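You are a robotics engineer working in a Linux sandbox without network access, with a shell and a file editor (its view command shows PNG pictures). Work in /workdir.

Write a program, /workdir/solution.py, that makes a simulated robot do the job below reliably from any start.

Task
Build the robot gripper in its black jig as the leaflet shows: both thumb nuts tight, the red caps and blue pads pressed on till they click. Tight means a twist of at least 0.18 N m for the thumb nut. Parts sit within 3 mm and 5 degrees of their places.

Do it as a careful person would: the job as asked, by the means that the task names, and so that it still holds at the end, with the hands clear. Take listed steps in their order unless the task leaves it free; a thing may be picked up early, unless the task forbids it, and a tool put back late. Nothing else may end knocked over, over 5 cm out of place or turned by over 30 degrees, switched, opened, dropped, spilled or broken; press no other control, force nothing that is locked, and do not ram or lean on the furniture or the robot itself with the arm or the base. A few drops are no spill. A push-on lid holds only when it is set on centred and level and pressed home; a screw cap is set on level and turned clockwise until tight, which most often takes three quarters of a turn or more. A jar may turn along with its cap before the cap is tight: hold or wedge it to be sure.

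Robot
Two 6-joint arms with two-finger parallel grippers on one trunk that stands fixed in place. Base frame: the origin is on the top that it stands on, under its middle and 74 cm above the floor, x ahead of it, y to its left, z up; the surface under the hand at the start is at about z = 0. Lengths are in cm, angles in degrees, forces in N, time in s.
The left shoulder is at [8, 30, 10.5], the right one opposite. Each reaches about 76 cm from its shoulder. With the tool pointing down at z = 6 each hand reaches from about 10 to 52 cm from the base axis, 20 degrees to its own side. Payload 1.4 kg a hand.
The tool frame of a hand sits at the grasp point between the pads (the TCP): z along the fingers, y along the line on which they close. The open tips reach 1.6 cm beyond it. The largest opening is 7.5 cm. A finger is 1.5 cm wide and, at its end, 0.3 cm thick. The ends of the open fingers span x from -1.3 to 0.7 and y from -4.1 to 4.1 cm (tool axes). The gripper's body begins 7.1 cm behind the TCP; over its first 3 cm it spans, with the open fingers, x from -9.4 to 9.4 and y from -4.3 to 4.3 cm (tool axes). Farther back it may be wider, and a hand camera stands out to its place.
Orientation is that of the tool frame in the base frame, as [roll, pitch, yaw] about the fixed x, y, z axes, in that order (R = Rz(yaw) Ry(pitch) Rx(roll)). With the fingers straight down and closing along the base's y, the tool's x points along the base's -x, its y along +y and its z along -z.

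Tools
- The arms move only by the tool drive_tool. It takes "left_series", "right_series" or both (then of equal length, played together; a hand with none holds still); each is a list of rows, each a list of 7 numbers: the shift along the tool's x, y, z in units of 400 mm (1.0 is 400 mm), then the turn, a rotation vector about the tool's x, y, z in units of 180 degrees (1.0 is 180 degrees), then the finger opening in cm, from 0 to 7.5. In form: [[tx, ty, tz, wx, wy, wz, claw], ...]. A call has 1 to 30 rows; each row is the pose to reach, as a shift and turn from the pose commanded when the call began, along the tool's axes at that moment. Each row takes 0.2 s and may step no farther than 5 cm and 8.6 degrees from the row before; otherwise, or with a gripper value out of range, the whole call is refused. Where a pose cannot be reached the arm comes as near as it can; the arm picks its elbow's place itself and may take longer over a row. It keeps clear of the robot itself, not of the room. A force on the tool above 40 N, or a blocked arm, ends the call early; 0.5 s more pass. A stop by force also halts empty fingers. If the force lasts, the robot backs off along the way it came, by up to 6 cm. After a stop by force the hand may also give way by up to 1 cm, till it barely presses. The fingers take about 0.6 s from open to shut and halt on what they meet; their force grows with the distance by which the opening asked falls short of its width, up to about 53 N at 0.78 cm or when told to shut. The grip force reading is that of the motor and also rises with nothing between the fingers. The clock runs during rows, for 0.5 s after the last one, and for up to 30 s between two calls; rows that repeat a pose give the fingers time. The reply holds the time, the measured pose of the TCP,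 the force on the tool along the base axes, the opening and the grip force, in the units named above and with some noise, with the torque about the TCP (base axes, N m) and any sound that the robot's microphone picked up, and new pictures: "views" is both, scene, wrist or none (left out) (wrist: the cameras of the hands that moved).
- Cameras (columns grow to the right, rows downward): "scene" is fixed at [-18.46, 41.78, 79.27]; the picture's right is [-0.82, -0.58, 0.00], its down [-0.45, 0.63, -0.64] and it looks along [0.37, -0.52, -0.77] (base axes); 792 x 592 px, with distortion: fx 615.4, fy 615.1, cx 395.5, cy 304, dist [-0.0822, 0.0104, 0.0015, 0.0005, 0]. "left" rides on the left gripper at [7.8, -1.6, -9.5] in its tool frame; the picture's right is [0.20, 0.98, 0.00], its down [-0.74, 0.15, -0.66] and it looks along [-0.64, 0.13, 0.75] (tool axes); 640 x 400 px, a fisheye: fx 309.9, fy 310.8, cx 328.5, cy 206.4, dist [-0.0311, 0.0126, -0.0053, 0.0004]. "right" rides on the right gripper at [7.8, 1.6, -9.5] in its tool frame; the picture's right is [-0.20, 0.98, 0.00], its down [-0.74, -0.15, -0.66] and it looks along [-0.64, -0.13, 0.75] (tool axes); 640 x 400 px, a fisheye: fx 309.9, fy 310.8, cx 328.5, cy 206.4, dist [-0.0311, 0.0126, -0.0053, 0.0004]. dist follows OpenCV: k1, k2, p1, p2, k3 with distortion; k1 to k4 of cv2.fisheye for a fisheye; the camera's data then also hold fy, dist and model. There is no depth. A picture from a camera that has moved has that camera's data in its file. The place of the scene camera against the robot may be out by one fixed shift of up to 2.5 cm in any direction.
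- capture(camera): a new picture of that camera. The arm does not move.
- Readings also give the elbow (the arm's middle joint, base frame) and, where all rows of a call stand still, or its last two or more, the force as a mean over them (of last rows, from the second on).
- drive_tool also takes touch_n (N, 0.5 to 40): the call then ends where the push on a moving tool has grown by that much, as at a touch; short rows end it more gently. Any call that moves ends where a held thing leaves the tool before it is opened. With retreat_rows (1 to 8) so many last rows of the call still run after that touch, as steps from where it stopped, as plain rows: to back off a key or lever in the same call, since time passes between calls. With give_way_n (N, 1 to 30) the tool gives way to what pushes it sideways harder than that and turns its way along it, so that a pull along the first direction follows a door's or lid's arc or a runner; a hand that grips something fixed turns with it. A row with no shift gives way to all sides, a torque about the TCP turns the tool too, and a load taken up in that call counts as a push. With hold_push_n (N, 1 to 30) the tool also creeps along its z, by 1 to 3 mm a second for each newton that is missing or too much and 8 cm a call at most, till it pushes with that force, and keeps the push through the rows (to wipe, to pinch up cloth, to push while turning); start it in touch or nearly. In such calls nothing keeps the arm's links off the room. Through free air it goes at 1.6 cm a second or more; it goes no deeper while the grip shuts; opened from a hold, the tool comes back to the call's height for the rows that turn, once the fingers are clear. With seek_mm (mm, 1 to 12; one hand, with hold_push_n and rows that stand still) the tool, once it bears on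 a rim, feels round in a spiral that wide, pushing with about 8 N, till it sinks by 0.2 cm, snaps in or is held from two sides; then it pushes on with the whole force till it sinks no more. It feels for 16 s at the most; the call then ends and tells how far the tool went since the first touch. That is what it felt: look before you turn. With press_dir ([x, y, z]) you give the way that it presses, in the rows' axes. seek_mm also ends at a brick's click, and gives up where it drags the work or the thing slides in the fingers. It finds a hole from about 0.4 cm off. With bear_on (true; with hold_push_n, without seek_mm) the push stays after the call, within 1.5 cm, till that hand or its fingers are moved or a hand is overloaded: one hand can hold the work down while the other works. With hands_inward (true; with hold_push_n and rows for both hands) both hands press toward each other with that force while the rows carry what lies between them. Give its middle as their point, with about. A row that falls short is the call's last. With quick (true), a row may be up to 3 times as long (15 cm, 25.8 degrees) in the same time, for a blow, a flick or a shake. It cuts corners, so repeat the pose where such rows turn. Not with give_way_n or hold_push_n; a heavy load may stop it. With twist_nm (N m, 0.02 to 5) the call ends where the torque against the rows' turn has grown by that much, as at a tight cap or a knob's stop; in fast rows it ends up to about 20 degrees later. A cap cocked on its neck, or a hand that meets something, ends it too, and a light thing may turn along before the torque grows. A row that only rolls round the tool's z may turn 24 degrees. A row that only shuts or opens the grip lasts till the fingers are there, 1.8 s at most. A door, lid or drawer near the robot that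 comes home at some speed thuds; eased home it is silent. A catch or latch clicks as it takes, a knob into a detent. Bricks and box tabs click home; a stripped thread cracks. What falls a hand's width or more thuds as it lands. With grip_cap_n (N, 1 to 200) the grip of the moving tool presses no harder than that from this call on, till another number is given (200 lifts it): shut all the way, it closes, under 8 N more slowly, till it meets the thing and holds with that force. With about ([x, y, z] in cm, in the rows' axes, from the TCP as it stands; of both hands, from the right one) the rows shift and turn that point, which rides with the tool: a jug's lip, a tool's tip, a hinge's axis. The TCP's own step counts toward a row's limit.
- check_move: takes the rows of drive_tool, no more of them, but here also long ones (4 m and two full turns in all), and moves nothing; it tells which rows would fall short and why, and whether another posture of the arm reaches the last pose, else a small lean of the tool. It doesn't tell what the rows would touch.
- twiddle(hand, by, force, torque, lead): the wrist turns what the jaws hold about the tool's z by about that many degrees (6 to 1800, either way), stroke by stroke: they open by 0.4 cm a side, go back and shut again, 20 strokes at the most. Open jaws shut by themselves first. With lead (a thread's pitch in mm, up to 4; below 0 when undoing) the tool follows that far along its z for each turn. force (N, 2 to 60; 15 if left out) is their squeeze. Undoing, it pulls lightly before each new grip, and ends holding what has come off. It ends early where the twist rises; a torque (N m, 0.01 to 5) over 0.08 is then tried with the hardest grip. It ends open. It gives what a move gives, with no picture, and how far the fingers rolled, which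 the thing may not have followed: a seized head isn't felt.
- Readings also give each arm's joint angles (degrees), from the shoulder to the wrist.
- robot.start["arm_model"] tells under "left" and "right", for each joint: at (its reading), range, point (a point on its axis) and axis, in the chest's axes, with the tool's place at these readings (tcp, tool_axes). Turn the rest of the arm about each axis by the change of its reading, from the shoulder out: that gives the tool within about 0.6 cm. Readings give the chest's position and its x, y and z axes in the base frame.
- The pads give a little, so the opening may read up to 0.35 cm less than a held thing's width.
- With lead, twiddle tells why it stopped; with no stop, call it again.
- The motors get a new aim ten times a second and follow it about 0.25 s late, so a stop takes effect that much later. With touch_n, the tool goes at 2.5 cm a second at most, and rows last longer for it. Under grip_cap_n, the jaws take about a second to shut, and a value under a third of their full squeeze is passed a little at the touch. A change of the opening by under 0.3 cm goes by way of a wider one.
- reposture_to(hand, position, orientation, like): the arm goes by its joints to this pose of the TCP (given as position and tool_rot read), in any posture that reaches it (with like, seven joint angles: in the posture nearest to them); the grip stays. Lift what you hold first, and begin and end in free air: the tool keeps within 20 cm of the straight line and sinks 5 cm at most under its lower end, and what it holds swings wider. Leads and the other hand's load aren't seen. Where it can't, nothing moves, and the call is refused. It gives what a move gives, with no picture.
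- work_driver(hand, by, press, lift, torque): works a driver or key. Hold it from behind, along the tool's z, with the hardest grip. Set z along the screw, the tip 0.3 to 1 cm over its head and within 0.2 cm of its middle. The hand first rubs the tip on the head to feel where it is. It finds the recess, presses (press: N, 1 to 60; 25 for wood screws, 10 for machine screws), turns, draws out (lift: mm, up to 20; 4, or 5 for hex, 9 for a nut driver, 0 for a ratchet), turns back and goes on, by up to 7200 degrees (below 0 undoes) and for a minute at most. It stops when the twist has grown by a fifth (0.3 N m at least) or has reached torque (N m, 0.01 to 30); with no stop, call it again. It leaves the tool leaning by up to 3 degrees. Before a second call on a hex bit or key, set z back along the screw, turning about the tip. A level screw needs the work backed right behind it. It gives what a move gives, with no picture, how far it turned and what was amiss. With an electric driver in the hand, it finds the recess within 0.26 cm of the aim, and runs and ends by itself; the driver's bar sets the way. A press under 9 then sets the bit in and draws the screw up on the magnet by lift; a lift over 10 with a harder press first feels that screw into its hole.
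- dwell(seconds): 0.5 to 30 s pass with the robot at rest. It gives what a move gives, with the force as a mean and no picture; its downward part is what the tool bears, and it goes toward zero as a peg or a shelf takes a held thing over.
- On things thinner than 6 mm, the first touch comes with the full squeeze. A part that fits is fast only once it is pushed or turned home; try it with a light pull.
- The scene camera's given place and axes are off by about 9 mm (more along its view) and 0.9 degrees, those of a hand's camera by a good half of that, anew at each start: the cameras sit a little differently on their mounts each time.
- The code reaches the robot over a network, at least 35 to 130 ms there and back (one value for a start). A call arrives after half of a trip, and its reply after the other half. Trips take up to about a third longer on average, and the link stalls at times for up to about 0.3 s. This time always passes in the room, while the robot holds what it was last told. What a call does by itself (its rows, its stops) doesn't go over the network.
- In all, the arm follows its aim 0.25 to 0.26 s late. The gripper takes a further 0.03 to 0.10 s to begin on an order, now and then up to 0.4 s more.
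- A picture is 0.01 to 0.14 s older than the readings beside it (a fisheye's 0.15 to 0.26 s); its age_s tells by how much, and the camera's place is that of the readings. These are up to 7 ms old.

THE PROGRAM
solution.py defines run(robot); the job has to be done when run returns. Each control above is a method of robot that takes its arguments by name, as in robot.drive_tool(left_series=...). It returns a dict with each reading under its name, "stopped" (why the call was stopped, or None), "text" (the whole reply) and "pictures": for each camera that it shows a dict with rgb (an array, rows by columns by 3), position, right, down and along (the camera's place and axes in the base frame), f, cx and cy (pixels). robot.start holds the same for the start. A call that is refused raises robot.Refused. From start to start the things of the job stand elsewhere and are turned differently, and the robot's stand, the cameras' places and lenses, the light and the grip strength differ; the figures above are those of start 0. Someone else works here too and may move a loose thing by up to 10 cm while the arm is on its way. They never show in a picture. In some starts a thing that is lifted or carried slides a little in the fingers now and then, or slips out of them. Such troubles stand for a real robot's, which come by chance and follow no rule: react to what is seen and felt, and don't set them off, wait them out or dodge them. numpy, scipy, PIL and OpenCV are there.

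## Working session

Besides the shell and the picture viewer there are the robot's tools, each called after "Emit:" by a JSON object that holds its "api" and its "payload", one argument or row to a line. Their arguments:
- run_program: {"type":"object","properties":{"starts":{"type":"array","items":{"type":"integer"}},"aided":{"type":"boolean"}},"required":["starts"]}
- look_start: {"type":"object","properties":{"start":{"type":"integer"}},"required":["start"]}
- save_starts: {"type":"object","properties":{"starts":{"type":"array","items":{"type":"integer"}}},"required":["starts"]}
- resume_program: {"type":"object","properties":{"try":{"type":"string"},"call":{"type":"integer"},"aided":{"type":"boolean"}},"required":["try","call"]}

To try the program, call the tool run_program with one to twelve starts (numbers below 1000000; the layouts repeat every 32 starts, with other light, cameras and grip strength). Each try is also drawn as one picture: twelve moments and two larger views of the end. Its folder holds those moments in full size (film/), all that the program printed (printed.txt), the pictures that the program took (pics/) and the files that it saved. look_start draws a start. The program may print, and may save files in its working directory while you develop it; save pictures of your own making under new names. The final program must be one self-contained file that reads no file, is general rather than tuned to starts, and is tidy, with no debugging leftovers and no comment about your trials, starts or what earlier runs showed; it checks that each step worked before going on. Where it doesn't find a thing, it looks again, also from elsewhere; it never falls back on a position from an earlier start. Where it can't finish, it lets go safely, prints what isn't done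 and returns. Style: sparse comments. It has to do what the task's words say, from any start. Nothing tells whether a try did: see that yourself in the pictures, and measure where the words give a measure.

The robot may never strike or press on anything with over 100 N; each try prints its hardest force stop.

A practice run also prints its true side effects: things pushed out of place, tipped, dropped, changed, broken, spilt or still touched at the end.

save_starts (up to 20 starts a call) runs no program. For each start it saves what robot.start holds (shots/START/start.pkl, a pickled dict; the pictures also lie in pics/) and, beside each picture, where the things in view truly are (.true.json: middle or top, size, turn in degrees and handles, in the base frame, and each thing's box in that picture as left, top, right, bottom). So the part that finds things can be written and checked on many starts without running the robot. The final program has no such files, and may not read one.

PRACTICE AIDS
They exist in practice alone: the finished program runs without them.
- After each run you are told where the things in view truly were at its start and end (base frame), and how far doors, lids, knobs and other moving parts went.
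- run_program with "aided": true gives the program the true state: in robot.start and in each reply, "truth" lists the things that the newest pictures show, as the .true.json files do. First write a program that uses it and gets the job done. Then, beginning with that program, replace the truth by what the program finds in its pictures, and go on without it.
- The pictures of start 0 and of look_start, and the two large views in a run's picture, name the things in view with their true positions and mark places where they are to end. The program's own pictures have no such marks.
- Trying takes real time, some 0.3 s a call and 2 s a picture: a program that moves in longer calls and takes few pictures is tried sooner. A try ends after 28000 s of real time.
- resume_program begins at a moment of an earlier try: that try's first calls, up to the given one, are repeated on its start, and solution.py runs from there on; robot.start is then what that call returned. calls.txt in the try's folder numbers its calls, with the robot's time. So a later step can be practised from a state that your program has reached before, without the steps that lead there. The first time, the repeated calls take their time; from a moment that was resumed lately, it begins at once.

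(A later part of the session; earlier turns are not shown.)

```bash
cd /workdir && cat src/i_grasp.py src/j_handle.py
```

```text
# ---------------------------------------------------------------- choosing grasps

def grips(xs, ys, yaw, width, tips):
    """Spots at which a part is held, the hand's yaw there (None for any), its width, the fingertips' height."""
    return [((x, y), yaw, width, tips) for x in xs for y in ys]


GRIPS = {"palm": grips((2.3, -2.3, 3.1, -3.1), [0], 0, 4.97, 0.7),
         "left finger": grips([0], (2.5, 3.2), 90, 1.6, 0.3),
         "right finger": grips([0], (2.5, 3.2), 90, 1.6, 0.3),
         "pin": grips([0], [0], None, 0.8, 2.0),
         "link": grips([0], (0, 1.3, -1.3), 90, 1.56, 0.15),
         "cover": grips((0, 2.5, -2.5), [0], 0, 4.97, 0.15),
         "nut": grips([0], [0], None, 2.52, 0.7),
         "pad": grips([0], [0], 90, 1.5, 0.7),
         "cap": grips([0], [0], None, 1.47, 0.3)}
# Grips that are only good for getting a part out of a tight spot.
BY_POST, BY_BLADE = grips([0], [0], None, 0.8, 1.8), grips([0], [6], 90, 0.5, 0.8)
SPARE_GRIPS = {"palm": grips((4.4, -4.4), [0], 0, 4.97, 0.5),
               "left finger": BY_POST + grips([-3.105], [-1.2], None, 0.8, 1.8) + BY_BLADE,
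               "right finger": BY_POST + grips([3.105], [-1.2], None, 0.8, 1.8) + BY_BLADE,
               "link": grips([0], (2.6, -2.6), 90, 1.56, 0.15),
               "cover": grips((4.4, -4.4), [0], 0, 4.97, 0.15),
               "nut": grips([0], [0], None, 2.52, 1.05),
               "pad": grips([0], [0], 0, 3.0, 0.7) + grips([0], (0, 0.9, -0.9), 90, 1.5, 1.1)}
HOVER = 3.5


class Grasp:
    """The tool's pose in a part's frame as it takes the part, and once the shut jaws have squared the part up."""

    def __init__(self, kind, spot, yaw, width, tips, pitch, roll=0, skew=0):
        tips = 0.1 if roll and tips < 1 else tips
        self.kind, self.width, self.tips, self.pitch, self.roll, self.skew = kind, width, tips, pitch, roll, skew
        self.wide = (width + 1.3) / np.cos(rad(skew)) + 2 * abs(np.tan(rad(skew))) + abs(np.tan(rad(roll)))
        self.free = width + 0.9
        pinch = tips + 0.35 * np.cos(rad(pitch)) + 0.6 * abs(np.sin(rad(pitch)))
        self.square = tool_pose((*spot, pinch), yaw, pitch) @ shift(z=0.35 - TIP)
        pinch += self.wide / 2 * abs(np.sin(rad(roll)))
        self.tool = tool_pose((*spot, pinch), yaw + skew, pitch, roll) @ shift(z=0.35 - TIP)
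        self.cost = (abs(pitch) / 10 + (abs(pitch) > 20) + abs(roll) / 5 + abs(skew) / 8
                     + 0.3 * abs(norm(spot) - norm(GRIPS[kind][0][0])))

    @lru_cache(None)
    def fits(self):
        span = self.width / np.cos(rad(self.skew)) + 1.2 * abs(np.tan(rad(self.skew)))
        upper = self.tips + span * abs(np.sin(rad(self.roll)))
        if self.roll and upper > min(SHAPES[self.kind].points[:, 2].max() - 0.3, self.tips + 0.9):
            return False
        return self.wide <= OPEN and gap_to([Thing(self.kind, np.eye(4))], jaw_shape(round(self.wide, 1)), self.tool) > 0.1


@lru_cache(None)
def grasps(kind, rough=False):
    found = []
    for spot, yaw, width, tips in GRIPS[kind] + SPARE_GRIPS.get(kind, []) * rough:
        yaws = [yaw, yaw + 180] if yaw is not None else range(0, 360, 20) if "finger" in kind else [0]
        pitches = (0, -8, 8, -15, 15, 22, 30) + (-22, 37, 45, 52) * rough
        rolls = (0, -10, 10, -20, 20, -28, 28) if rough and width < 4 and kind != "pin" else [0]
        skews = (0, -18, 18, -33, 33) if rough and yaw is not None else [0]
        found += [Grasp(kind, spot, a, width, tips, *lean) for a in yaws for lean in product(pitches, rolls, skews)]
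    return sorted(found, key=lambda g: g.cost)


def twins(kind, pose):
    """The poses in which a part looks the same as at this one."""
    step = 15 if GRIPS[kind][0][1] is None else LOOKS[kind][2]
    return [pose @ turn(2, a) for a in range(0, 360, step)]


def backed(tool, height, upright):
    """The tool raised by this height, straight up or back along its fingers."""
    return shift(z=height) @ tool if upright else tool @ shift(z=height / tool[2, 2])


def strain(arm, tool, opening, but=(), rise=HOVER, upright=True, least=1.2, leeway=0.08):
    """How awkward it is for the arm to come down to this pose; None if it cannot."""
    q = arm.solve(tool, 2.5)
    above = None if q is None else arm.solve(backed(tool, rise, upright), 2.5)
    if above is None:
        return None
    misses = np.array([norm(step[3:]) for T in arm.bench.failed if norm((step := to_vec(inv(T) @ tool))[:3]) < 2.5])
    around, balls = arm.surroundings(arm.other.rest), arm.balls(q, opening)[12:25]
    room = min(arm.room(joints, opening, None, around)[0] for joints in (q, above))
    room = min(room, 0.8 + (balls[:, 2] - balls[:, 3]).min())
    others = arm.bench.near(tool[:3, 3], 14, but) + [arm.bench.jig]
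    for thing in others if room >= least else ():
        room = min(room, 1 + (thing.distance(balls[:, :3]) - balls[:, 3]).min())
    gap = room >= least and gap_to(others, jaw_shape(round(opening, 1)), tool)
    if not gap >= leeway or (misses < 28).sum() > 1:
        return None
    return (8 / min(arm.chain.slack(q), arm.chain.slack(above)) + 3 / min(room, 4) + 0.2 / min(gap, 0.8)
            + abs(q[4]) / 30 + (1 + 3 * np.exp(-misses / 40)).sum())


def easiest(options):
    return min((o for o in options if o[0] is not None), key=lambda o: o[0], default=None)


def in_view(arm, tool, spot):
    """Whether the leaflet leaves the camera of the hovering hand a view of this spot."""
    leaflet = arm.bench.leaflet
    eye, spot = apply(inv(leaflet.pose), [(backed(tool, HOVER, False) @ arm.mount)[:3, 3], (*spot[:2], 1.5)])
    return not leaflet.shape.hides(eye, spot[None], 0.7)[0]


def to_take(arm, grasp, pose, but=(), least=1.2):
    """The least strain with which this grasp takes the part at this pose, and the part's twin for it."""
    upright, leeway = grasp.kind == "pin", min(0.28, least / 3)
    best = easiest((strain(arm, twin @ grasp.tool, grasp.wide, but, HOVER, upright, least, leeway), twin)
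                   for twin in twins(grasp.kind, pose) if in_view(arm, twin @ grasp.tool, pose[:3, 3]))
    return best if best and grasp.fits() else None


def to_leave(arm, grasp, pose, but=(), least=1.2):
    return easiest((strain(arm, twin @ grasp.square, grasp.free, but, HOVER, True, least), twin)
                   for twin in twins(grasp.kind, pose))


def twin_of(way):
    if way is None:
        raise Trouble("there is no room for the hand")
    return way[1]


# ---------------------------------------------------------------- handling parts

GIVE = 0.09    # how far the arm yields to each newton
PINCH = shift(z=TIP - 0.35)


def nearest_twin(kind, pose, like):
    if GRIPS[kind][0][1] is None:
        return pose @ turn(2, yaw_of(like) - yaw_of(pose))
    return min(twins(kind, pose), key=lambda twin: abs(wrap(yaw_of(twin) - yaw_of(like))))


def lowest_tip(arm):
    return apply(arm.tool, [(x, y * (arm.width / 2 + 0.2), TIP) for x in (-0.6, 0.6) for y in (-1, 1)])[:, 2].min()


class Handler(Scout):
    """Fetches parts, by way of a free spot on the table where no single grasp will do."""

    def stock(self, kind):
        return [t for t in self.bench.loose if t.kind == kind]

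    def seatings(self, kind, seat):
        """The arms and grasps with which a part can be left at this seat, the easiest first."""
        fallen = [t for t in self.stock(kind) if t.perched]
        for least in (1.2, 0.5, 0.1):
            found = [(2 * put[0] + grasp.cost, arm, grasp) for grasp, arm in product(grasps(kind), self.arms)
                     if grasp.fits() and (put := to_leave(arm, grasp, seat, fallen, least))]
            if found:
                return sorted(found, key=lambda way: way[0])
        raise Trouble("the place of the %s is out of reach" % kind)

    def direct_ways(self, things, seatings, gone=None):
        """Ways to carry one of these things straight to its seat: cost, arm, grasp and thing."""
        ways = []
        for cost, arm, grasp in seatings:
            if ways and min(ways)[0] < cost + 1.5:
                break
            for thing in things:
                take = to_take(arm, grasp, thing.pose, [thing, gone])
                if take:
                    extra = arm.resting / 2 + 9 * (thing.quality < 0.5)
                    ways.append((cost + take[0] + extra, len(ways), arm, grasp, thing))
        return sorted(ways)

    def rough_ways(self, things):
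        """Ways to get hold of one of these things at all."""
        ways = []
        for least in (0.7, 0.1):
            for grasp in grasps(things[0].kind, True):
                if len(ways) > 12 and min(ways)[0] < grasp.cost + 2.5 or len(ways) > 80:
                    break
                for arm, thing in product(self.arms, things):
                    take = to_take(arm, grasp, thing.pose, [thing], least)
                    if take:
                        ways.append((take[0] + grasp.cost, len(ways), arm, grasp, thing))
            if ways:
                break
        return sorted(ways)

    def sight(self, view, thing):
        """Finds a thing anew under the hovering hand, and trims the arm to the table there."""
        if thing.kind == "pin":
            return self.sight_pin(view, thing)
        self.bench.last_seen = spot = thing.points.mean(0)
        view.find_parts()
        kinds = ("left finger", "right finger") if "finger" in thing.kind else (thing.kind,)
        seen = likeliest([view.search(kind, spot) for kind in kinds] + [view.fit_loose(thing.kind, thing.pose)])
        around = [self.bench.jig] + [t for t in self.bench.near(spot, 8) if norm(t.centre - thing.centre) > 1.5]
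        if thing.perched or thing.shape.radius > 3 and gap_to(around, thing.shape, thing.pose) < 1.5:
            level = seen and not seen.raised
            lifts = [0] if level else (0, 0.6, -0.6) if thing.perched else (0, 0.7, 1.4)
            free = likeliest(view.fit_loose(thing.kind, shift(z=z) @ thing.pose, True) for z in lifts)
            seen = free if free and (not seen or free.quality > seen.quality + (0.08 if level else -0.05)) else seen
        self.bench.loose[:] = [t for t in self.bench.loose if t is not thing]
        if seen is None or seen.fit.support < 0.6 or seen.quality < 0.42:
            raise Trouble("the %s is not where it was" % thing.kind)
        print(" seen %.2f %.2f" % (seen.quality, seen.fit.support), end="")  #DBG
        view.note(seen, surely=True)
        if seen.kind != thing.kind:
            raise Trouble("that was the other finger")
        if seen.perched: print(" perched", to_vec(seen.pose), end="")  #DBG
        view.arm.trim = np.eye(4) if seen.perched else seen.pose @ inv(view.camera @ seen.fit.pose)
        return seen

    def sight_pin(self, view, pin):
        self.bench.loose[:] = [t for t in self.bench.loose if t.kind != "pin"]
        if not self.stock("rack"):
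            raise Trouble("the rack is not where it was")
        rack = self.sight(view, max(self.stock("rack"), key=lambda t: t.quality))
        pin = min(self.stock("pin"), key=lambda t: norm(t.pose[:3, 3] - pin.pose[:3, 3]), default=pin)
        camera = view.arm.trim @ view.camera
        fit = Fit(view.picture, pin.shape, inv(camera) @ pin.pose, sure(0.08, 0.08, 0.03, 1, 1, 0.1),
                  view.blockers()[:1] + [(rack.shape, rack.fit.pose, -0.02)], (5, 3))
        print(" pin %.2f" % fit.support, end="")  #DBG
        if fit.support > 0.45:
            pin.pose = flat(*apply(camera @ fit.pose, (0, 0, 2.4))[:2], 0, pin.pose[2, 3])
        return pin

    def look_for(self, kind):
        """Searches round the place where a part was last seen, then everywhere."""
        spot, sought = self.bench.last_seen, "rack" if kind == "pin" else kind
        cells = np.vstack([self.table_cells(), [(x, y, 5.5) for x, y in product(range(-9, 10, 3), repeat=2)]])
        self.bench.emptied.clear()
        for rack in self.stock("rack") * (kind == "pin"):
            self.bench.fill_rack(rack)
        for reach in (13, 200):
            near = cells[norm((cells - spot)[:, :2], axis=1) < reach]
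            weights = np.ones(len(near))
            for arm in sorted(self.arms, key=lambda a: norm(a.foot - spot) + 15 * a.resting):
                if self.missing([sought]):
                    self.park(arm.other)
                    for view in self.survey(arm, near, weights, [sought]):
                        if self.missing([sought]) and sought != "rack":
                            view.find_perched(sought, near)
            if self.stock(kind):
                return
        raise Lost("no %s is to be found" % kind)

    def touch_down(self, arm):
        """Feels for the table with the fingertips and trims the arm's height to it."""
        if arm.move(shift(z=0.45 - lowest_tip(arm)) @ arm.tool) and lowest_tip(arm) > 1:
            raise Trouble("the hand cannot get down to the table")
        arm.press(3)
        print(" touch %.2f" % lowest_tip(arm), end="")  #DBG
        if abs(lowest_tip(arm)) > 0.55:
            raise Trouble("a fingertip landed on something")
        arm.trim = shift(z=-lowest_tip(arm)) @ arm.trim
        arm.rise(3 * GIVE + 0.1)

    def pick(self, arm, grasp, thing):
        kind, upright = thing.kind, thing.kind == "pin"
        print("\n%s %s p%d r%d s%d w%.1f" % (kind, arm.name, grasp.pitch, grasp.roll, grasp.skew, grasp.width), thing.centre[:2].round(), end="")  #DBG
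        self.park(arm.other)
        aimed = twin_of(to_take(arm, grasp, thing.pose, [thing], 1.2) or to_take(arm, grasp, thing.pose, [thing], 0.05))
        self.bench.failed.append(aimed @ grasp.tool)
        arm.travel(backed(aimed @ grasp.tool, HOVER, upright), grasp.wide, look=True)
        thing = self.sight(View(arm), thing)
        pose = nearest_twin(kind, thing.pose, aimed)
        tool, hover = pose @ grasp.tool, arm.tool
        self.bench.failed.pop()
        if norm(to_vec(inv(aimed) @ pose) / (1, 1, 1, 8, 8, 8)) > 1.2:
            raise Trouble("the %s lies otherwise than was thought" % kind)
        room = strain(arm, tool, grasp.wide, [thing], 2, upright, 0.05, 0.02)
        self.bench.failed.append(tool)
        if not room:
            raise Trouble("there is no room for the hand")
        try:
            arm.settle(backed(tool, 1.9, upright), 0.12)
            self.take_hold(arm, grasp, thing, tool)
            self.bench.failed.pop()
        finally:
            if not arm.held:
                arm.grip(grasp.wide)
            arm.rise(2.0 if upright or thing.perched else 0.7)
            arm.move(hover)

    def take_hold(self, arm, grasp, thing, tool):
        low = grasp.tips < 1 and not thing.perched
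        if low:
            arm.move(backed(tool, 0.45 - grasp.tips, False))
            self.touch_down(arm)
        arm.settle(tool, 0.1, 4)
        if grasp.roll:
            narrow = max(grasp.width + 0.4, (grasp.wide + grasp.width) / 2 - 0.3)
            arm.move(shift(z=(narrow - grasp.wide) / 2 * abs(tool[2, 1])) @ tool, opening=narrow)
            if low:
                arm.press(2)
                arm.rise(GIVE)
        slip = to_vec(inv(tool) @ arm.tool) * (1, 0, not grasp.roll, 0, 1, 0)
        if grasp.roll or grasp.skew:
            arm.grip(0, grip_cap_n=8)
        arm.grip(0, grip_cap_n=200)
        print(" width %.2f" % arm.width, end="")  #DBG
        if thing.kind == "pin":
            self.bench.emptied.append(thing.pose[:3, 3])
            self.bench.loose[:] = [t for t in self.bench.loose if t is not thing]
        if not -0.4 < arm.width - grasp.width < (1.0 if grasp.skew or grasp.roll else 0.2):
            raise Trouble("the jaws missed the %s" % thing.kind)
        self.bench.loose[:] = [t for t in self.bench.loose if t is not thing]
        arm.held = Thing(thing.kind, inv(grasp.square @ from_vec(slip)))
        arm.held.width = grasp.width

    def feel_held(self, view, margin=0.06):
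        """Finds how the held part lies between the jaws; returns the angle by which it has swung there."""
        arm, held = view.arm, view.arm.held
        back, jaws, slack = inv(arm.mount), view.blockers()[:1], carried(PINCH, held.pose)

        def fit(slide, swing, *sigmas):
            start = back @ PINCH @ shift(z=slide) @ turn(1, swing) @ inv(PINCH) @ held.pose
            prior = np.linalg.inv(slack @ np.diag(np.square(sigmas)) @ slack.T)
            return Fit(view.picture, held.shape, start, prior, jaws, (8, 5, 3, 2), back @ held.pose)

        firm = fit(0, 0, 0.12, 0.04, 0.1, 0.6, 1.0, 0.6)
        slid = max((fit(z, a, 0.2, 0.05, 0.4, 0.8, 12, 0.8) for z in (0, 0.4) for a in (0, -10, 10, -22, 22)),
                   key=lambda f: f.support * f.seen)
        best = slid if slid.support > firm.support + margin and slid.seen > 0.8 * firm.seen else firm
        moved = to_vec(inv(PINCH) @ arm.mount @ best.pose @ inv(held.pose) @ PINCH)
        print(" held %.2f %.2f" % (firm.support, slid.support), moved[[0, 2, 4]], end="")  #DBG
        held.pose = arm.mount @ best.pose
        return moved[4]

    def free_spot(self, arm, grasp, thing, origin, seatings):
        """A pose on the table where this grasp can leave a thing, if possible one from which it gets to its seat."""
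        cells, others = self.table_cells(), [t for t in self.bench.loose if t is not thing] + [self.bench.jig]
        others.append(Thing("feet", self.cal.stand, shape=FEET))
        free = np.min([t.distance(cells) for t in others] + [self.bench.distance(cells) - 3], 0)
        spots = cells[(free > min(thing.shape.radius, 4) + 1) & (cells[:, 1] > -25)]
        awkward = np.maximum(abs(cdist(spots[:, :2], [a.foot[:2] for a in self.arms]) - 30) - 8, 0)
        awkward = awkward[:, arm.index] + awkward[:, [a.index for _, a, _ in seatings[:9]]].min(1)
        order = np.argsort(awkward + 0.3 * norm(spots - origin, axis=1) + self.rng.uniform(0, 6, len(spots)))
        options = []
        for spot in spots[np.r_[np.repeat(order[:40], 4), order[40:160]]]:
            pose = flat(*spot[:2], self.rng.uniform(0, 360)) @ shift(*-thing.shape.centre[:2])
            near = [t for t in others if norm(t.centre - spot) < t.shape.radius + thing.shape.radius + 3]
            put = gap_to(near, thing.shape, pose) > 1.6 and to_leave(arm, grasp, pose, but=[thing])
            if put:
                ways = self.direct_ways([Thing(thing.kind, pose, 1.0)], seatings, thing)
                options.append((put[0] + (ways[0][0] if ways else 99), put[1]))
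                if sum(cost < 99 for cost, _ in options) > 5:
                    break
        if not options:
            raise Trouble("no free spot for the %s" % thing.kind)
        return easiest(options)

    def put_down(self, arm, grasp, pose):
        held = arm.held
        print("\n  put down", pose[:2, 3].round(), end="")  #DBG
        arm.travel(shift(z=HOVER) @ pose @ grasp.square, look=True)
        view = View(arm)
        view.find_parts()
        if gap_to(self.bench.loose, held.shape, pose) < 0.7:
            raise Trouble("the spot for the %s is taken" % held.kind)
        self.feel_held(view)
        tool = pose @ inv(held.pose)
        if any(arm.solve(shift(z=z) @ tool, 1) is None for z in (0, HOVER)):
            tool = pose @ grasp.square
        arm.move(shift(z=1.5) @ tool)
        arm.move(shift(z=0.6) @ tool)
        arm.press(3, 8)
        arm.rise(2 * GIVE)
        self.bench.loose.append(Thing(held.kind, on_table(arm.tool @ held.pose), 0.55))
        self.let_go(arm, max(grasp.free, arm.width + 1))

    def set_aside(self, arm, grasp, seatings):
        """Empties the hand: at a free spot if one can be reached, else gently where it is."""
        for _ in range(4):
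            with suppress(Trouble):
                if arm.held:
                    self.put_down(arm, grasp, self.free_spot(arm, grasp, arm.held, arm.tool[:3, 3], seatings)[1])
        if arm.held:
            self.bench.last_seen = arm.tool[:3, 3] * (1, 1, 0)
            arm.press(3, 30)
            self.let_go(arm, grasp.free)

    def let_go(self, arm, opening):
        arm.held = None
        arm.grip(opening)
        arm.rise(HOVER)

    def relay(self, things, seatings):
        """Moves one of these things to a spot from which it can be carried straight to its seat."""
        plans = []
        for cost, _, arm, grasp, thing in self.rough_ways(things)[:8]:
            with suppress(Trouble):
                onward, pose = self.free_spot(arm, grasp, thing, thing.centre, seatings)
                plans.append((cost + onward / 2, arm, grasp, thing, pose))
                if onward < 99:
                    break
        if not plans:
            self.bench.loose[:] = [t for t in self.bench.loose if t not in things]
            raise Trouble("the %s cannot be reached" % things[0].kind)
        _, arm, grasp, thing, pose = easiest(plans)
        try:
            self.pick(arm, grasp, thing)
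            self.put_down(arm, grasp, pose)
        finally:
            self.set_aside(arm, grasp, seatings)

    def way_to(self, kind, seatings):
        """The arm, grasp and thing with which to fill a seat."""
        if not self.stock(kind):
            self.look_for(kind)
        for _ in range(3):
            ways = self.direct_ways(self.stock(kind), seatings)
            if ways:
                return ways[0][2:]
            self.relay(self.stock(kind), seatings)
        raise Trouble("the %s cannot be brought to its place" % kind)
```

```bash
cd /workdir && cat src/k_build.py src/z_run.py; cat t_comb.py t_comb2.py; cat mk.sh mkfinal.sh
```

```text
# ---------------------------------------------------------------- the job

# How far above its seat a part first meets what it goes onto.
ENTRY = {"palm": 0.6, "left finger": 0.85, "right finger": 0.85, "pin": 1.0, "link": 2.3, "cover": 1.65,
         "nut": 0.4, "pad": 1.3, "cap": 0.9}
COUNTS = {"palm": 1, "left finger": 1, "right finger": 1, "pin": 4, "link": 4, "cover": 1, "nut": 2, "pad": 2, "cap": 4}
# Pushes tried in turn: force, wiggle, and how high a part may then stand and yet be home.
PUSHES = (4, 0, 0.11), (3, 0.5, 0.13), (12, 0, 0.18), (4, 0.8, 0.22)
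START_PUSHES = (4, 0, 0.45), (3, 0.5, 0.45), (9, 0, 0.45), (4, 0.8, 0.45)
SNAP_PUSHES = (12, 0, -9), (6, 0.5, -9), (16, 0, -9), (6, 0.8, -9), (22, 0, 0.1)
ASTRAY = 0.27    # a hand that is pushed this far aside has missed the seat
THREAD = 0.48    # how far a nut goes down as it is turned
LEAD = 0.1
TIGHT = 0.40     # the twist aimed at; the readings are a tenth or so out


class NutHand:
    """Turns a nut about its stud in strokes, over the span of yaws that the arm has there."""

    WIDE = 3.3

    def __init__(self, arm, nut):
        self.arm, self.nut, self.sunk = arm, nut, 0.0
        out = nut.pose[:2, 3] - arm.foot[:2]
        yaws = deg(np.arctan2(out[1], out[0])) + np.arange(-125, 126, 5)
        runs, count = ndimage.label([bool(strain(arm, self.at(a), self.WIDE, arm.bench.built, 1.5)) for a in yaws])
        span = yaws[runs == 1 + np.argmax(np.bincount(runs)[1:])] if count else [0]
        self.first, self.last = min(span[-1], span[0] + 205), span[0]

    def at(self, yaw, above=0.0):
        x, y, z = self.nut.pose[:3, 3]
        return flat(x, y, yaw, max(z - self.sunk, JIG[2, 3] + 3.25) + above) @ grasps("nut")[0].square

    def sweep(self, end, above=0.0, **how):
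        start = self.last - 40 + (yaw_of(self.arm.tool @ DOWN) - self.last + 40) % 360
        way = [self.arm.solve(self.at(a, above), 0.3) for a in np.linspace(start, end, int(abs(end - start) / 4) + 2)[1:]]
        if any(q is None for q in way):
            raise Trouble("the nut is out of reach")
        return self.arm.play(way, **how)

    def nip_up(self):
        """Turns on in small steps; returns the twist that was last held."""
        arm, twists = self.arm, [0.0, 0.0]
        way = [arm.solve(self.at(a), -9) for a in np.arange(self.first, max(self.last, self.first - 120), -5)]
        for step in np.diff(way, axis=0):
            arm.play([arm.q + step])
            twists.append(arm.reply[arm.name + "_torque"][2])
            if min(twists[-2:]) >= TIGHT:
                break
        print(" nip", np.array(twists[2:]), arm.heard, end="")  #DBG
        return min(twists[-2:])

    def screw_down(self):
        arm, snug, twist, turned = self.arm, False, 0.0, 0.0
        self.sweep(self.first, 1.4)
        while twist < TIGHT and turned < 9 * 360:
            arm.settle(self.at(self.first), 0.1, 3)
            arm.grip(0, grip_cap_n=200 if snug else 28)
            if abs(arm.width - 2.45) > 0.3:
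                raise Trouble("the jaws missed the nut")
            turned += self.first - self.last
            self.sunk = LEAD * turned / 400
            if snug:
                twist = self.nip_up()
                snug = twist > TIGHT / 2
            else:
                snug = bool(self.sweep(self.last, twist_nm=0.15)) or arm.reply[arm.name + "_torque"][2] > 0.16
            print(" %d" % turned, end="")  #DBG
            arm.grip(self.WIDE)
            if twist < TIGHT:
                self.sweep(self.first)
        return twist


class Builder(Handler):
    def part(self, kind, n=0):
        return [t for t in self.bench.built if t.kind == kind][n]

    def post(self, n):
        return self.part(("right finger", "left finger")[n % 2]).pose @ shift(*both(POSTS)[n])

    def seat(self, kind, n):
        """Where the nth part of a kind is set, given how the earlier ones lie."""
        if kind == "palm":
            return JIG @ shift(0, PALM_Y)
        if "finger" in kind:
            return JIG @ shift(*both([KNUCKLE])[kind == "left finger"])
        palm = self.part("palm").pose
        if kind == "pin":
            return palm @ shift(*both(HOLES)[n], 0.35)
        if kind == "link":
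            a, b = self.part("pin", n).pose[:2, 3], self.post(n)[:2, 3]
            return flat(*(a + b) / 2, deg(np.arctan2(*(b - a)[::-1])) - 90, palm[2, 3] + 1.4)
        if kind == "cover":
            return palm @ shift(z=2.42)
        if kind == "nut":
            return palm @ shift(*both([STUD])[n], 3.25 + THREAD)
        return self.post(n) @ (shift(0, BLADE_Y, 0.6) if kind == "pad" else shift(z=2.4))

    def sight_jig(self, view, on_it=()):
        fit = view.learn_jig(on_it)
        view.arm.trim = JIG @ inv(view.camera @ fit.pose) if fit else np.eye(4)
        print(" jig %.2f" % fit.support if fit else " NOJIG", end="")  #DBG

    def push_home(self, arm, tool):
        """Presses the held part onto its seat, wiggling it if it catches; returns whether it went home."""
        kind, arm.heard, aside = arm.held.kind, "", (0, 0)
        for pushes in (START_PUSHES, SNAP_PUSHES) if kind in ("pad", "cap") else (PUSHES,):
            for force, wiggle, leeway in pushes:
                rows = 30 if wiggle else int(6 + 3 * np.clip(arm.tool[2, 3] - tool[2, 3], 0, 3))
                stop = arm.press(force, rows, wiggle, aside)
                print(" %d/%.1f" % (force, wiggle), arm.tool[:3, 3] - tool[:3, 3], arm.heard, end="")  #DBG
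                *aside, sunk = tool[:3, 3] - arm.tool[:3, 3]
                clicked = pushes is not PUSHES and "snap" in arm.heard
                astray = norm(aside) > ASTRAY * (1 + (pushes is SNAP_PUSHES))
                home = clicked or not astray and -sunk < leeway * min(1 + ENTRY[kind] / 3, 1.5)
                if home or stop or astray:
                    break
            if clicked or not home:
                break
        arm.rise(GIVE * (force - 1) * (not stop))
        return home

    def insert(self, arm, grasp, seat):
        """Brings the held part into its seat; returns the tool's pose there."""
        held, entry = arm.held, ENTRY[arm.held.kind]
        hover = entry + 1.1 + held.shape.radius / 5
        aimed = twin_of(to_leave(arm, grasp, seat, (), 0.05))
        arm.travel(shift(z=hover) @ aimed @ inv(held.pose), look=True)
        for attempt in range(4):
            view = View(arm)
            swung = self.feel_held(view, 0.16 if held.kind == "pin" and not attempt else 0.06)
            self.sight_jig(view)
            tool = aimed @ inv(held.pose)
            if not strain(arm, tool, grasp.free, (), hover, True, 0.02):
                raise Trouble("the %s lies askew in the hand" % held.kind)
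            if abs(swung) < 5 or attempt > 1:
                arm.creep(shift(z=entry) @ tool)
                if self.push_home(arm, tool):
                    return tool
                arm.rise(hover - (arm.tool[2, 3] - tool[2, 3]))
            arm.move(shift(z=hover) @ tool, look=True)
        self.bench.failed.append(tool)
        raise Trouble("the %s does not go into its place" % held.kind)

    def inspect(self, view, thing):
        """Notes just how a part lies in or over its seat; returns whether it is home."""
        self.sight_jig(view, [thing])
        camera, blockers = view.arm.trim @ view.camera, view.blockers(self.bench.built, 0.05)
        seen, long = inv(camera) @ thing.pose, thing.shape.radius > 3
        home = Fit(view.picture, thing.shape, seen, sure(0.12, 0.12, 0.03, 0.4, 0.4, 1.6), blockers, (6, 3, 2))
        prior = sure(0.3, 0.3, 0.4, 5, 5, 4) if long else sure(0.08, 0.08, 0.4, 2, 2, 2)
        off = max((Fit(view.picture, thing.shape, seen @ shift(z=z * ENTRY[thing.kind]), prior, blockers, (8, 5, 3, 2))
                   for z in (0.2, 0.5, 1)), key=lambda fit: fit.support)
        good = home.support > max(0.45, off.support - 0.1)
        print(" check %.2f %.2f %.0f" % (home.support, off.support, home.seen), to_vec(inv(seen) @ home.pose)[[0, 1, 5]], "" if good else to_vec(inv(seen) @ off.pose), end="")  #DBG
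        pose = camera @ (home if good else off).pose
        thing.pose = flat(*pose[:2, 3], yaw_of(pose), thing.pose[2, 3]) if good else pose
        return good

    def take_back(self, arm, held, tool):
        """Grips a part again that has not gone home, and lifts it off."""
        arm.settle(shift(z=2) @ tool, 0.12)
        arm.settle(tool, 0.1, 4)
        arm.grip(0)
        if abs(arm.width - held.width) > 0.35:
            self.let_go(arm, held.width + 0.9)
            raise Trouble("the jaws missed the %s" % held.kind)
        arm.held = held
        arm.rise(ENTRY[held.kind] + 1.5)

    def install(self, kind, n):
        seat = self.seat(kind, n)
        seatings = self.seatings(kind, seat)
        arm, grasp, thing = self.way_to(kind, seatings)
        try:
            self.pick(arm, grasp, thing)
            for attempt in range(3):
                tool, held, thing = self.insert(arm, grasp, seat), arm.held, Thing(kind, seat)
                arm.held = None
                arm.grip(grasp.free)
                arm.move(shift(z=HOVER) @ tool, look=True)
                if self.inspect(View(arm), thing) or "snap" in arm.heard or attempt == 2:
                    thing.pose = thing.pose if abs(thing.pose[2, 3] - seat[2, 3]) < 1e-6 else seat
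                    return self.bench.built.append(thing)
                pinch = apply(inv(seat) @ tool, PINCH[:3, 3])
                self.take_back(arm, held, shift(*apply(thing.pose, pinch) - apply(seat, pinch)) @ tool)
        except Trouble:
            self.set_aside(arm, grasp, seatings)
            raise

    def tighten(self, n):
        nut = self.part("nut", n)
        hand = max((NutHand(arm, nut) for arm in self.arms), key=lambda h: min(h.first - h.last, 150) - 40 * h.arm.resting)
        arm = hand.arm
        print("\ntighten", arm.name, hand.first - hand.last, end="")  #DBG
        if hand.first - hand.last < 30:
            raise Trouble("the nut cannot be turned")
        self.park(arm.other)
        arm.travel(hand.at(hand.first - 30, 1.4), hand.WIDE, look=True)
        self.sight_jig(View(arm))
        try:
            twist = hand.screw_down()
        finally:
            arm.grip(hand.WIDE, grip_cap_n=200)
            arm.rise(2.5, look=True)
        view = View(arm)
        self.sight_jig(view)
        seated = shift(z=self.part("palm").pose[2, 3] + 3.25 - nut.pose[2, 3]) @ nut.pose
        seen = inv(arm.trim @ view.camera) @ seated
        prior = sure(0.05, 0.05, 0.4, 0.5, 0.5, 0.1)
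        fits = [Fit(view.picture, nut.shape, seen @ shift(z=z), prior, view.blockers(), (5, 3)) for z in (0, THREAD)]
        height = (inv(seen) @ max(fits, key=lambda f: f.support).pose)[2, 3]
        print(" twist %.2f height %.2f %.2f %.2f" % (twist, height, fits[0].support, fits[1].support), end="")  #DBG
        nut.pose = shift(z=np.clip(height, 0, THREAD)) @ seated
        if twist < TIGHT or height > 0.6 * THREAD:
            raise Trouble("the nut is not down and tight")

    def persist(self, step, *what):
        self.bench.failed.clear()
        patience = 14
        while True:
            try:
                return step(*what)
            except Trouble as trouble:
                print(" TROUBLE", trouble, end="")  #DBG
                patience -= 4 if isinstance(trouble, Lost) else 1
                if patience <= 0:
                    raise

    def build(self, steps):
        """Works through the list of steps, taking each off it once it is done."""
        while steps:
            kind, n = steps[0]
            self.persist(self.tighten, n) if kind == "tight nut" else self.persist(self.install, kind, n)
            steps.pop(0)
            checkpoint(self, kind)  #DBG

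    def stand_back(self):
        for arm in self.arms:
            with suppress(Trouble):
                self.park(arm)


def leaflet_steps():
    steps = []
    for kind, count in COUNTS.items():
        for n in range(count):
            steps += [(kind, n)] + [("tight nut", n)] * (kind == "nut")
    return steps


def run(robot):
    cv2.setNumThreads(1)
    builder, steps = Builder(robot), leaflet_steps()
    try:
        builder.get_ready(["rack"] + [kind for kind, _ in steps if kind in LOOKS])
        builder.build(steps)
    except Trouble as trouble:
        print("Stopped: %s. Not done: %s." % (trouble, ", ".join("%s %d" % (kind, n + 1) for kind, n in steps)))
    builder.stand_back()
# comb for pins in run 027's pictures; stores hypotheses
import os; os.environ['OPENBLAS_NUM_THREADS']='1'
from t_land import *
cv2.setNumThreads(1)
def cases(part):
  for d in sorted(glob.glob('runs/027*'))[part::2]:
    r=Run(d); s=ck(os.path.basename(d),-1); s.bench.upset={'pin'}
    cells=np.vstack([s.table_cells(),[(x,y,5.5) for x,y in product(range(-9,10,3),repeat=2)]])
    s0=ck(os.path.basename(d),0); rack=[t for t in s0.bench.loose if t.kind=='rack']
    for n,_,(kind,spot,lean,onjig,P) in [n for n in r.log['notes'] if n[1]=='drop' and n[2][0]=='pin']:
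        for k in [k for k,v in enumerate(r.log['views']) if n<v[0][0]<=n+6 and v[2]>7][:2]:
            v=r.view(s,k); rep=r.calls[v.tag[0]][3]
            # truth -> jig frame by the nearest known part
            T=[t for t in rep['truth'] if t['name']=='pivot pin' and t['tilt']>45]
            s.bench.loose[:]=rack; s.bench.fill_rack(rack[0]); s.bench.upset=set(); v.find_parts(); s.bench.upset={'pin'}
            near=cells[norm((cells-spot)[:,:2],axis=1)<13]
            yield d[-2:].strip('t'),k,v,near,[apply(v.camera@inv(v.picture.given),t['centre']) for t in T],spot
def crop(v,f,text):
    uv=v.picture.lens.project(apply(inv(v.camera),f.centre)[None])[0]
    im=cv2.resize(cv2.getRectSubPix(np.ascontiguousarray(v.picture.rgb),(75,75),tuple(map(float,uv))),(150,150),interpolation=cv2.INTER_CUBIC)
    for u in Trace(v.picture,f.shape,f.fit.pose).uv[::3]: cv2.circle(im,tuple(int(x) for x in (u-uv)*2+75),1,(0,255,0),-1)
    cv2.putText(im,text,(2,12),0,.42,(255,255,0),1); return im
if __name__=='__main__':
    ims=[]
    for st,k,v,near,T,spot in cases(int(sys.argv[1])):
        t0=time.time(); v.find_fallen('pin',near); F=[]
        for f in sorted(filter(None,v.all_fits),key=lambda f:-f.quality):
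            if all(norm(f.centre-g.centre)>.9 for g in F): F.append(f)
        tv=[p for p in T if norm((p-spot)[:2])<13 and v.arm.sees(v.state[1],p[None])[0]>.5]
        lab=['%s%s%s%.2f'%('+' if min([norm((f.centre-p)[:2]) for p in T]+[9])<2.2 else '-',f.kind[0],'^'*int(f.perched),f.quality) for f in F]
        print(st,k,len(tv),'%.0fs'%(time.time()-t0),*lab[:6],flush=True)
        ims+=[(f.quality,l,crop(v,f,'%s/%d %s'%(st,k,l))) for f,l in zip(F,lab)]
    pickle.dump(ims,open('v/comb%s.pkl'%sys.argv[1],'wb'))
from rp import *
A=sum((pickle.load(open('v/comb%d.pkl'%i,'rb')) for i in (0,1)),[]); A.sort(key=lambda a:-a[0])
P=[a for a in A if a[1][0]=='+']; N=[a for a in A if a[1][0]=='-']
print('+',np.array([a[0] for a in P])); print('-',np.array([a[0] for a in N[:30]]))
sheet([a[2] for a in N[:36]]+[a[2] for a in P[-24:]],12,'v/c.png')
#!/bin/bash
# mk.sh exp/eN.py : dev build
cat src/[a-y]_*.py > geom.py; cat geom.py devsrc/log.py $1 > solution.py; python -c "import solution"
#!/bin/bash
# the tidy single file
cat src/0_head.txt src/[a-z]_*.py | grep -v '#DBG$' > ${1:-solution.py}; python -c "import ast,sys;ast.parse(open('${1:-solution.py}').read())"
```

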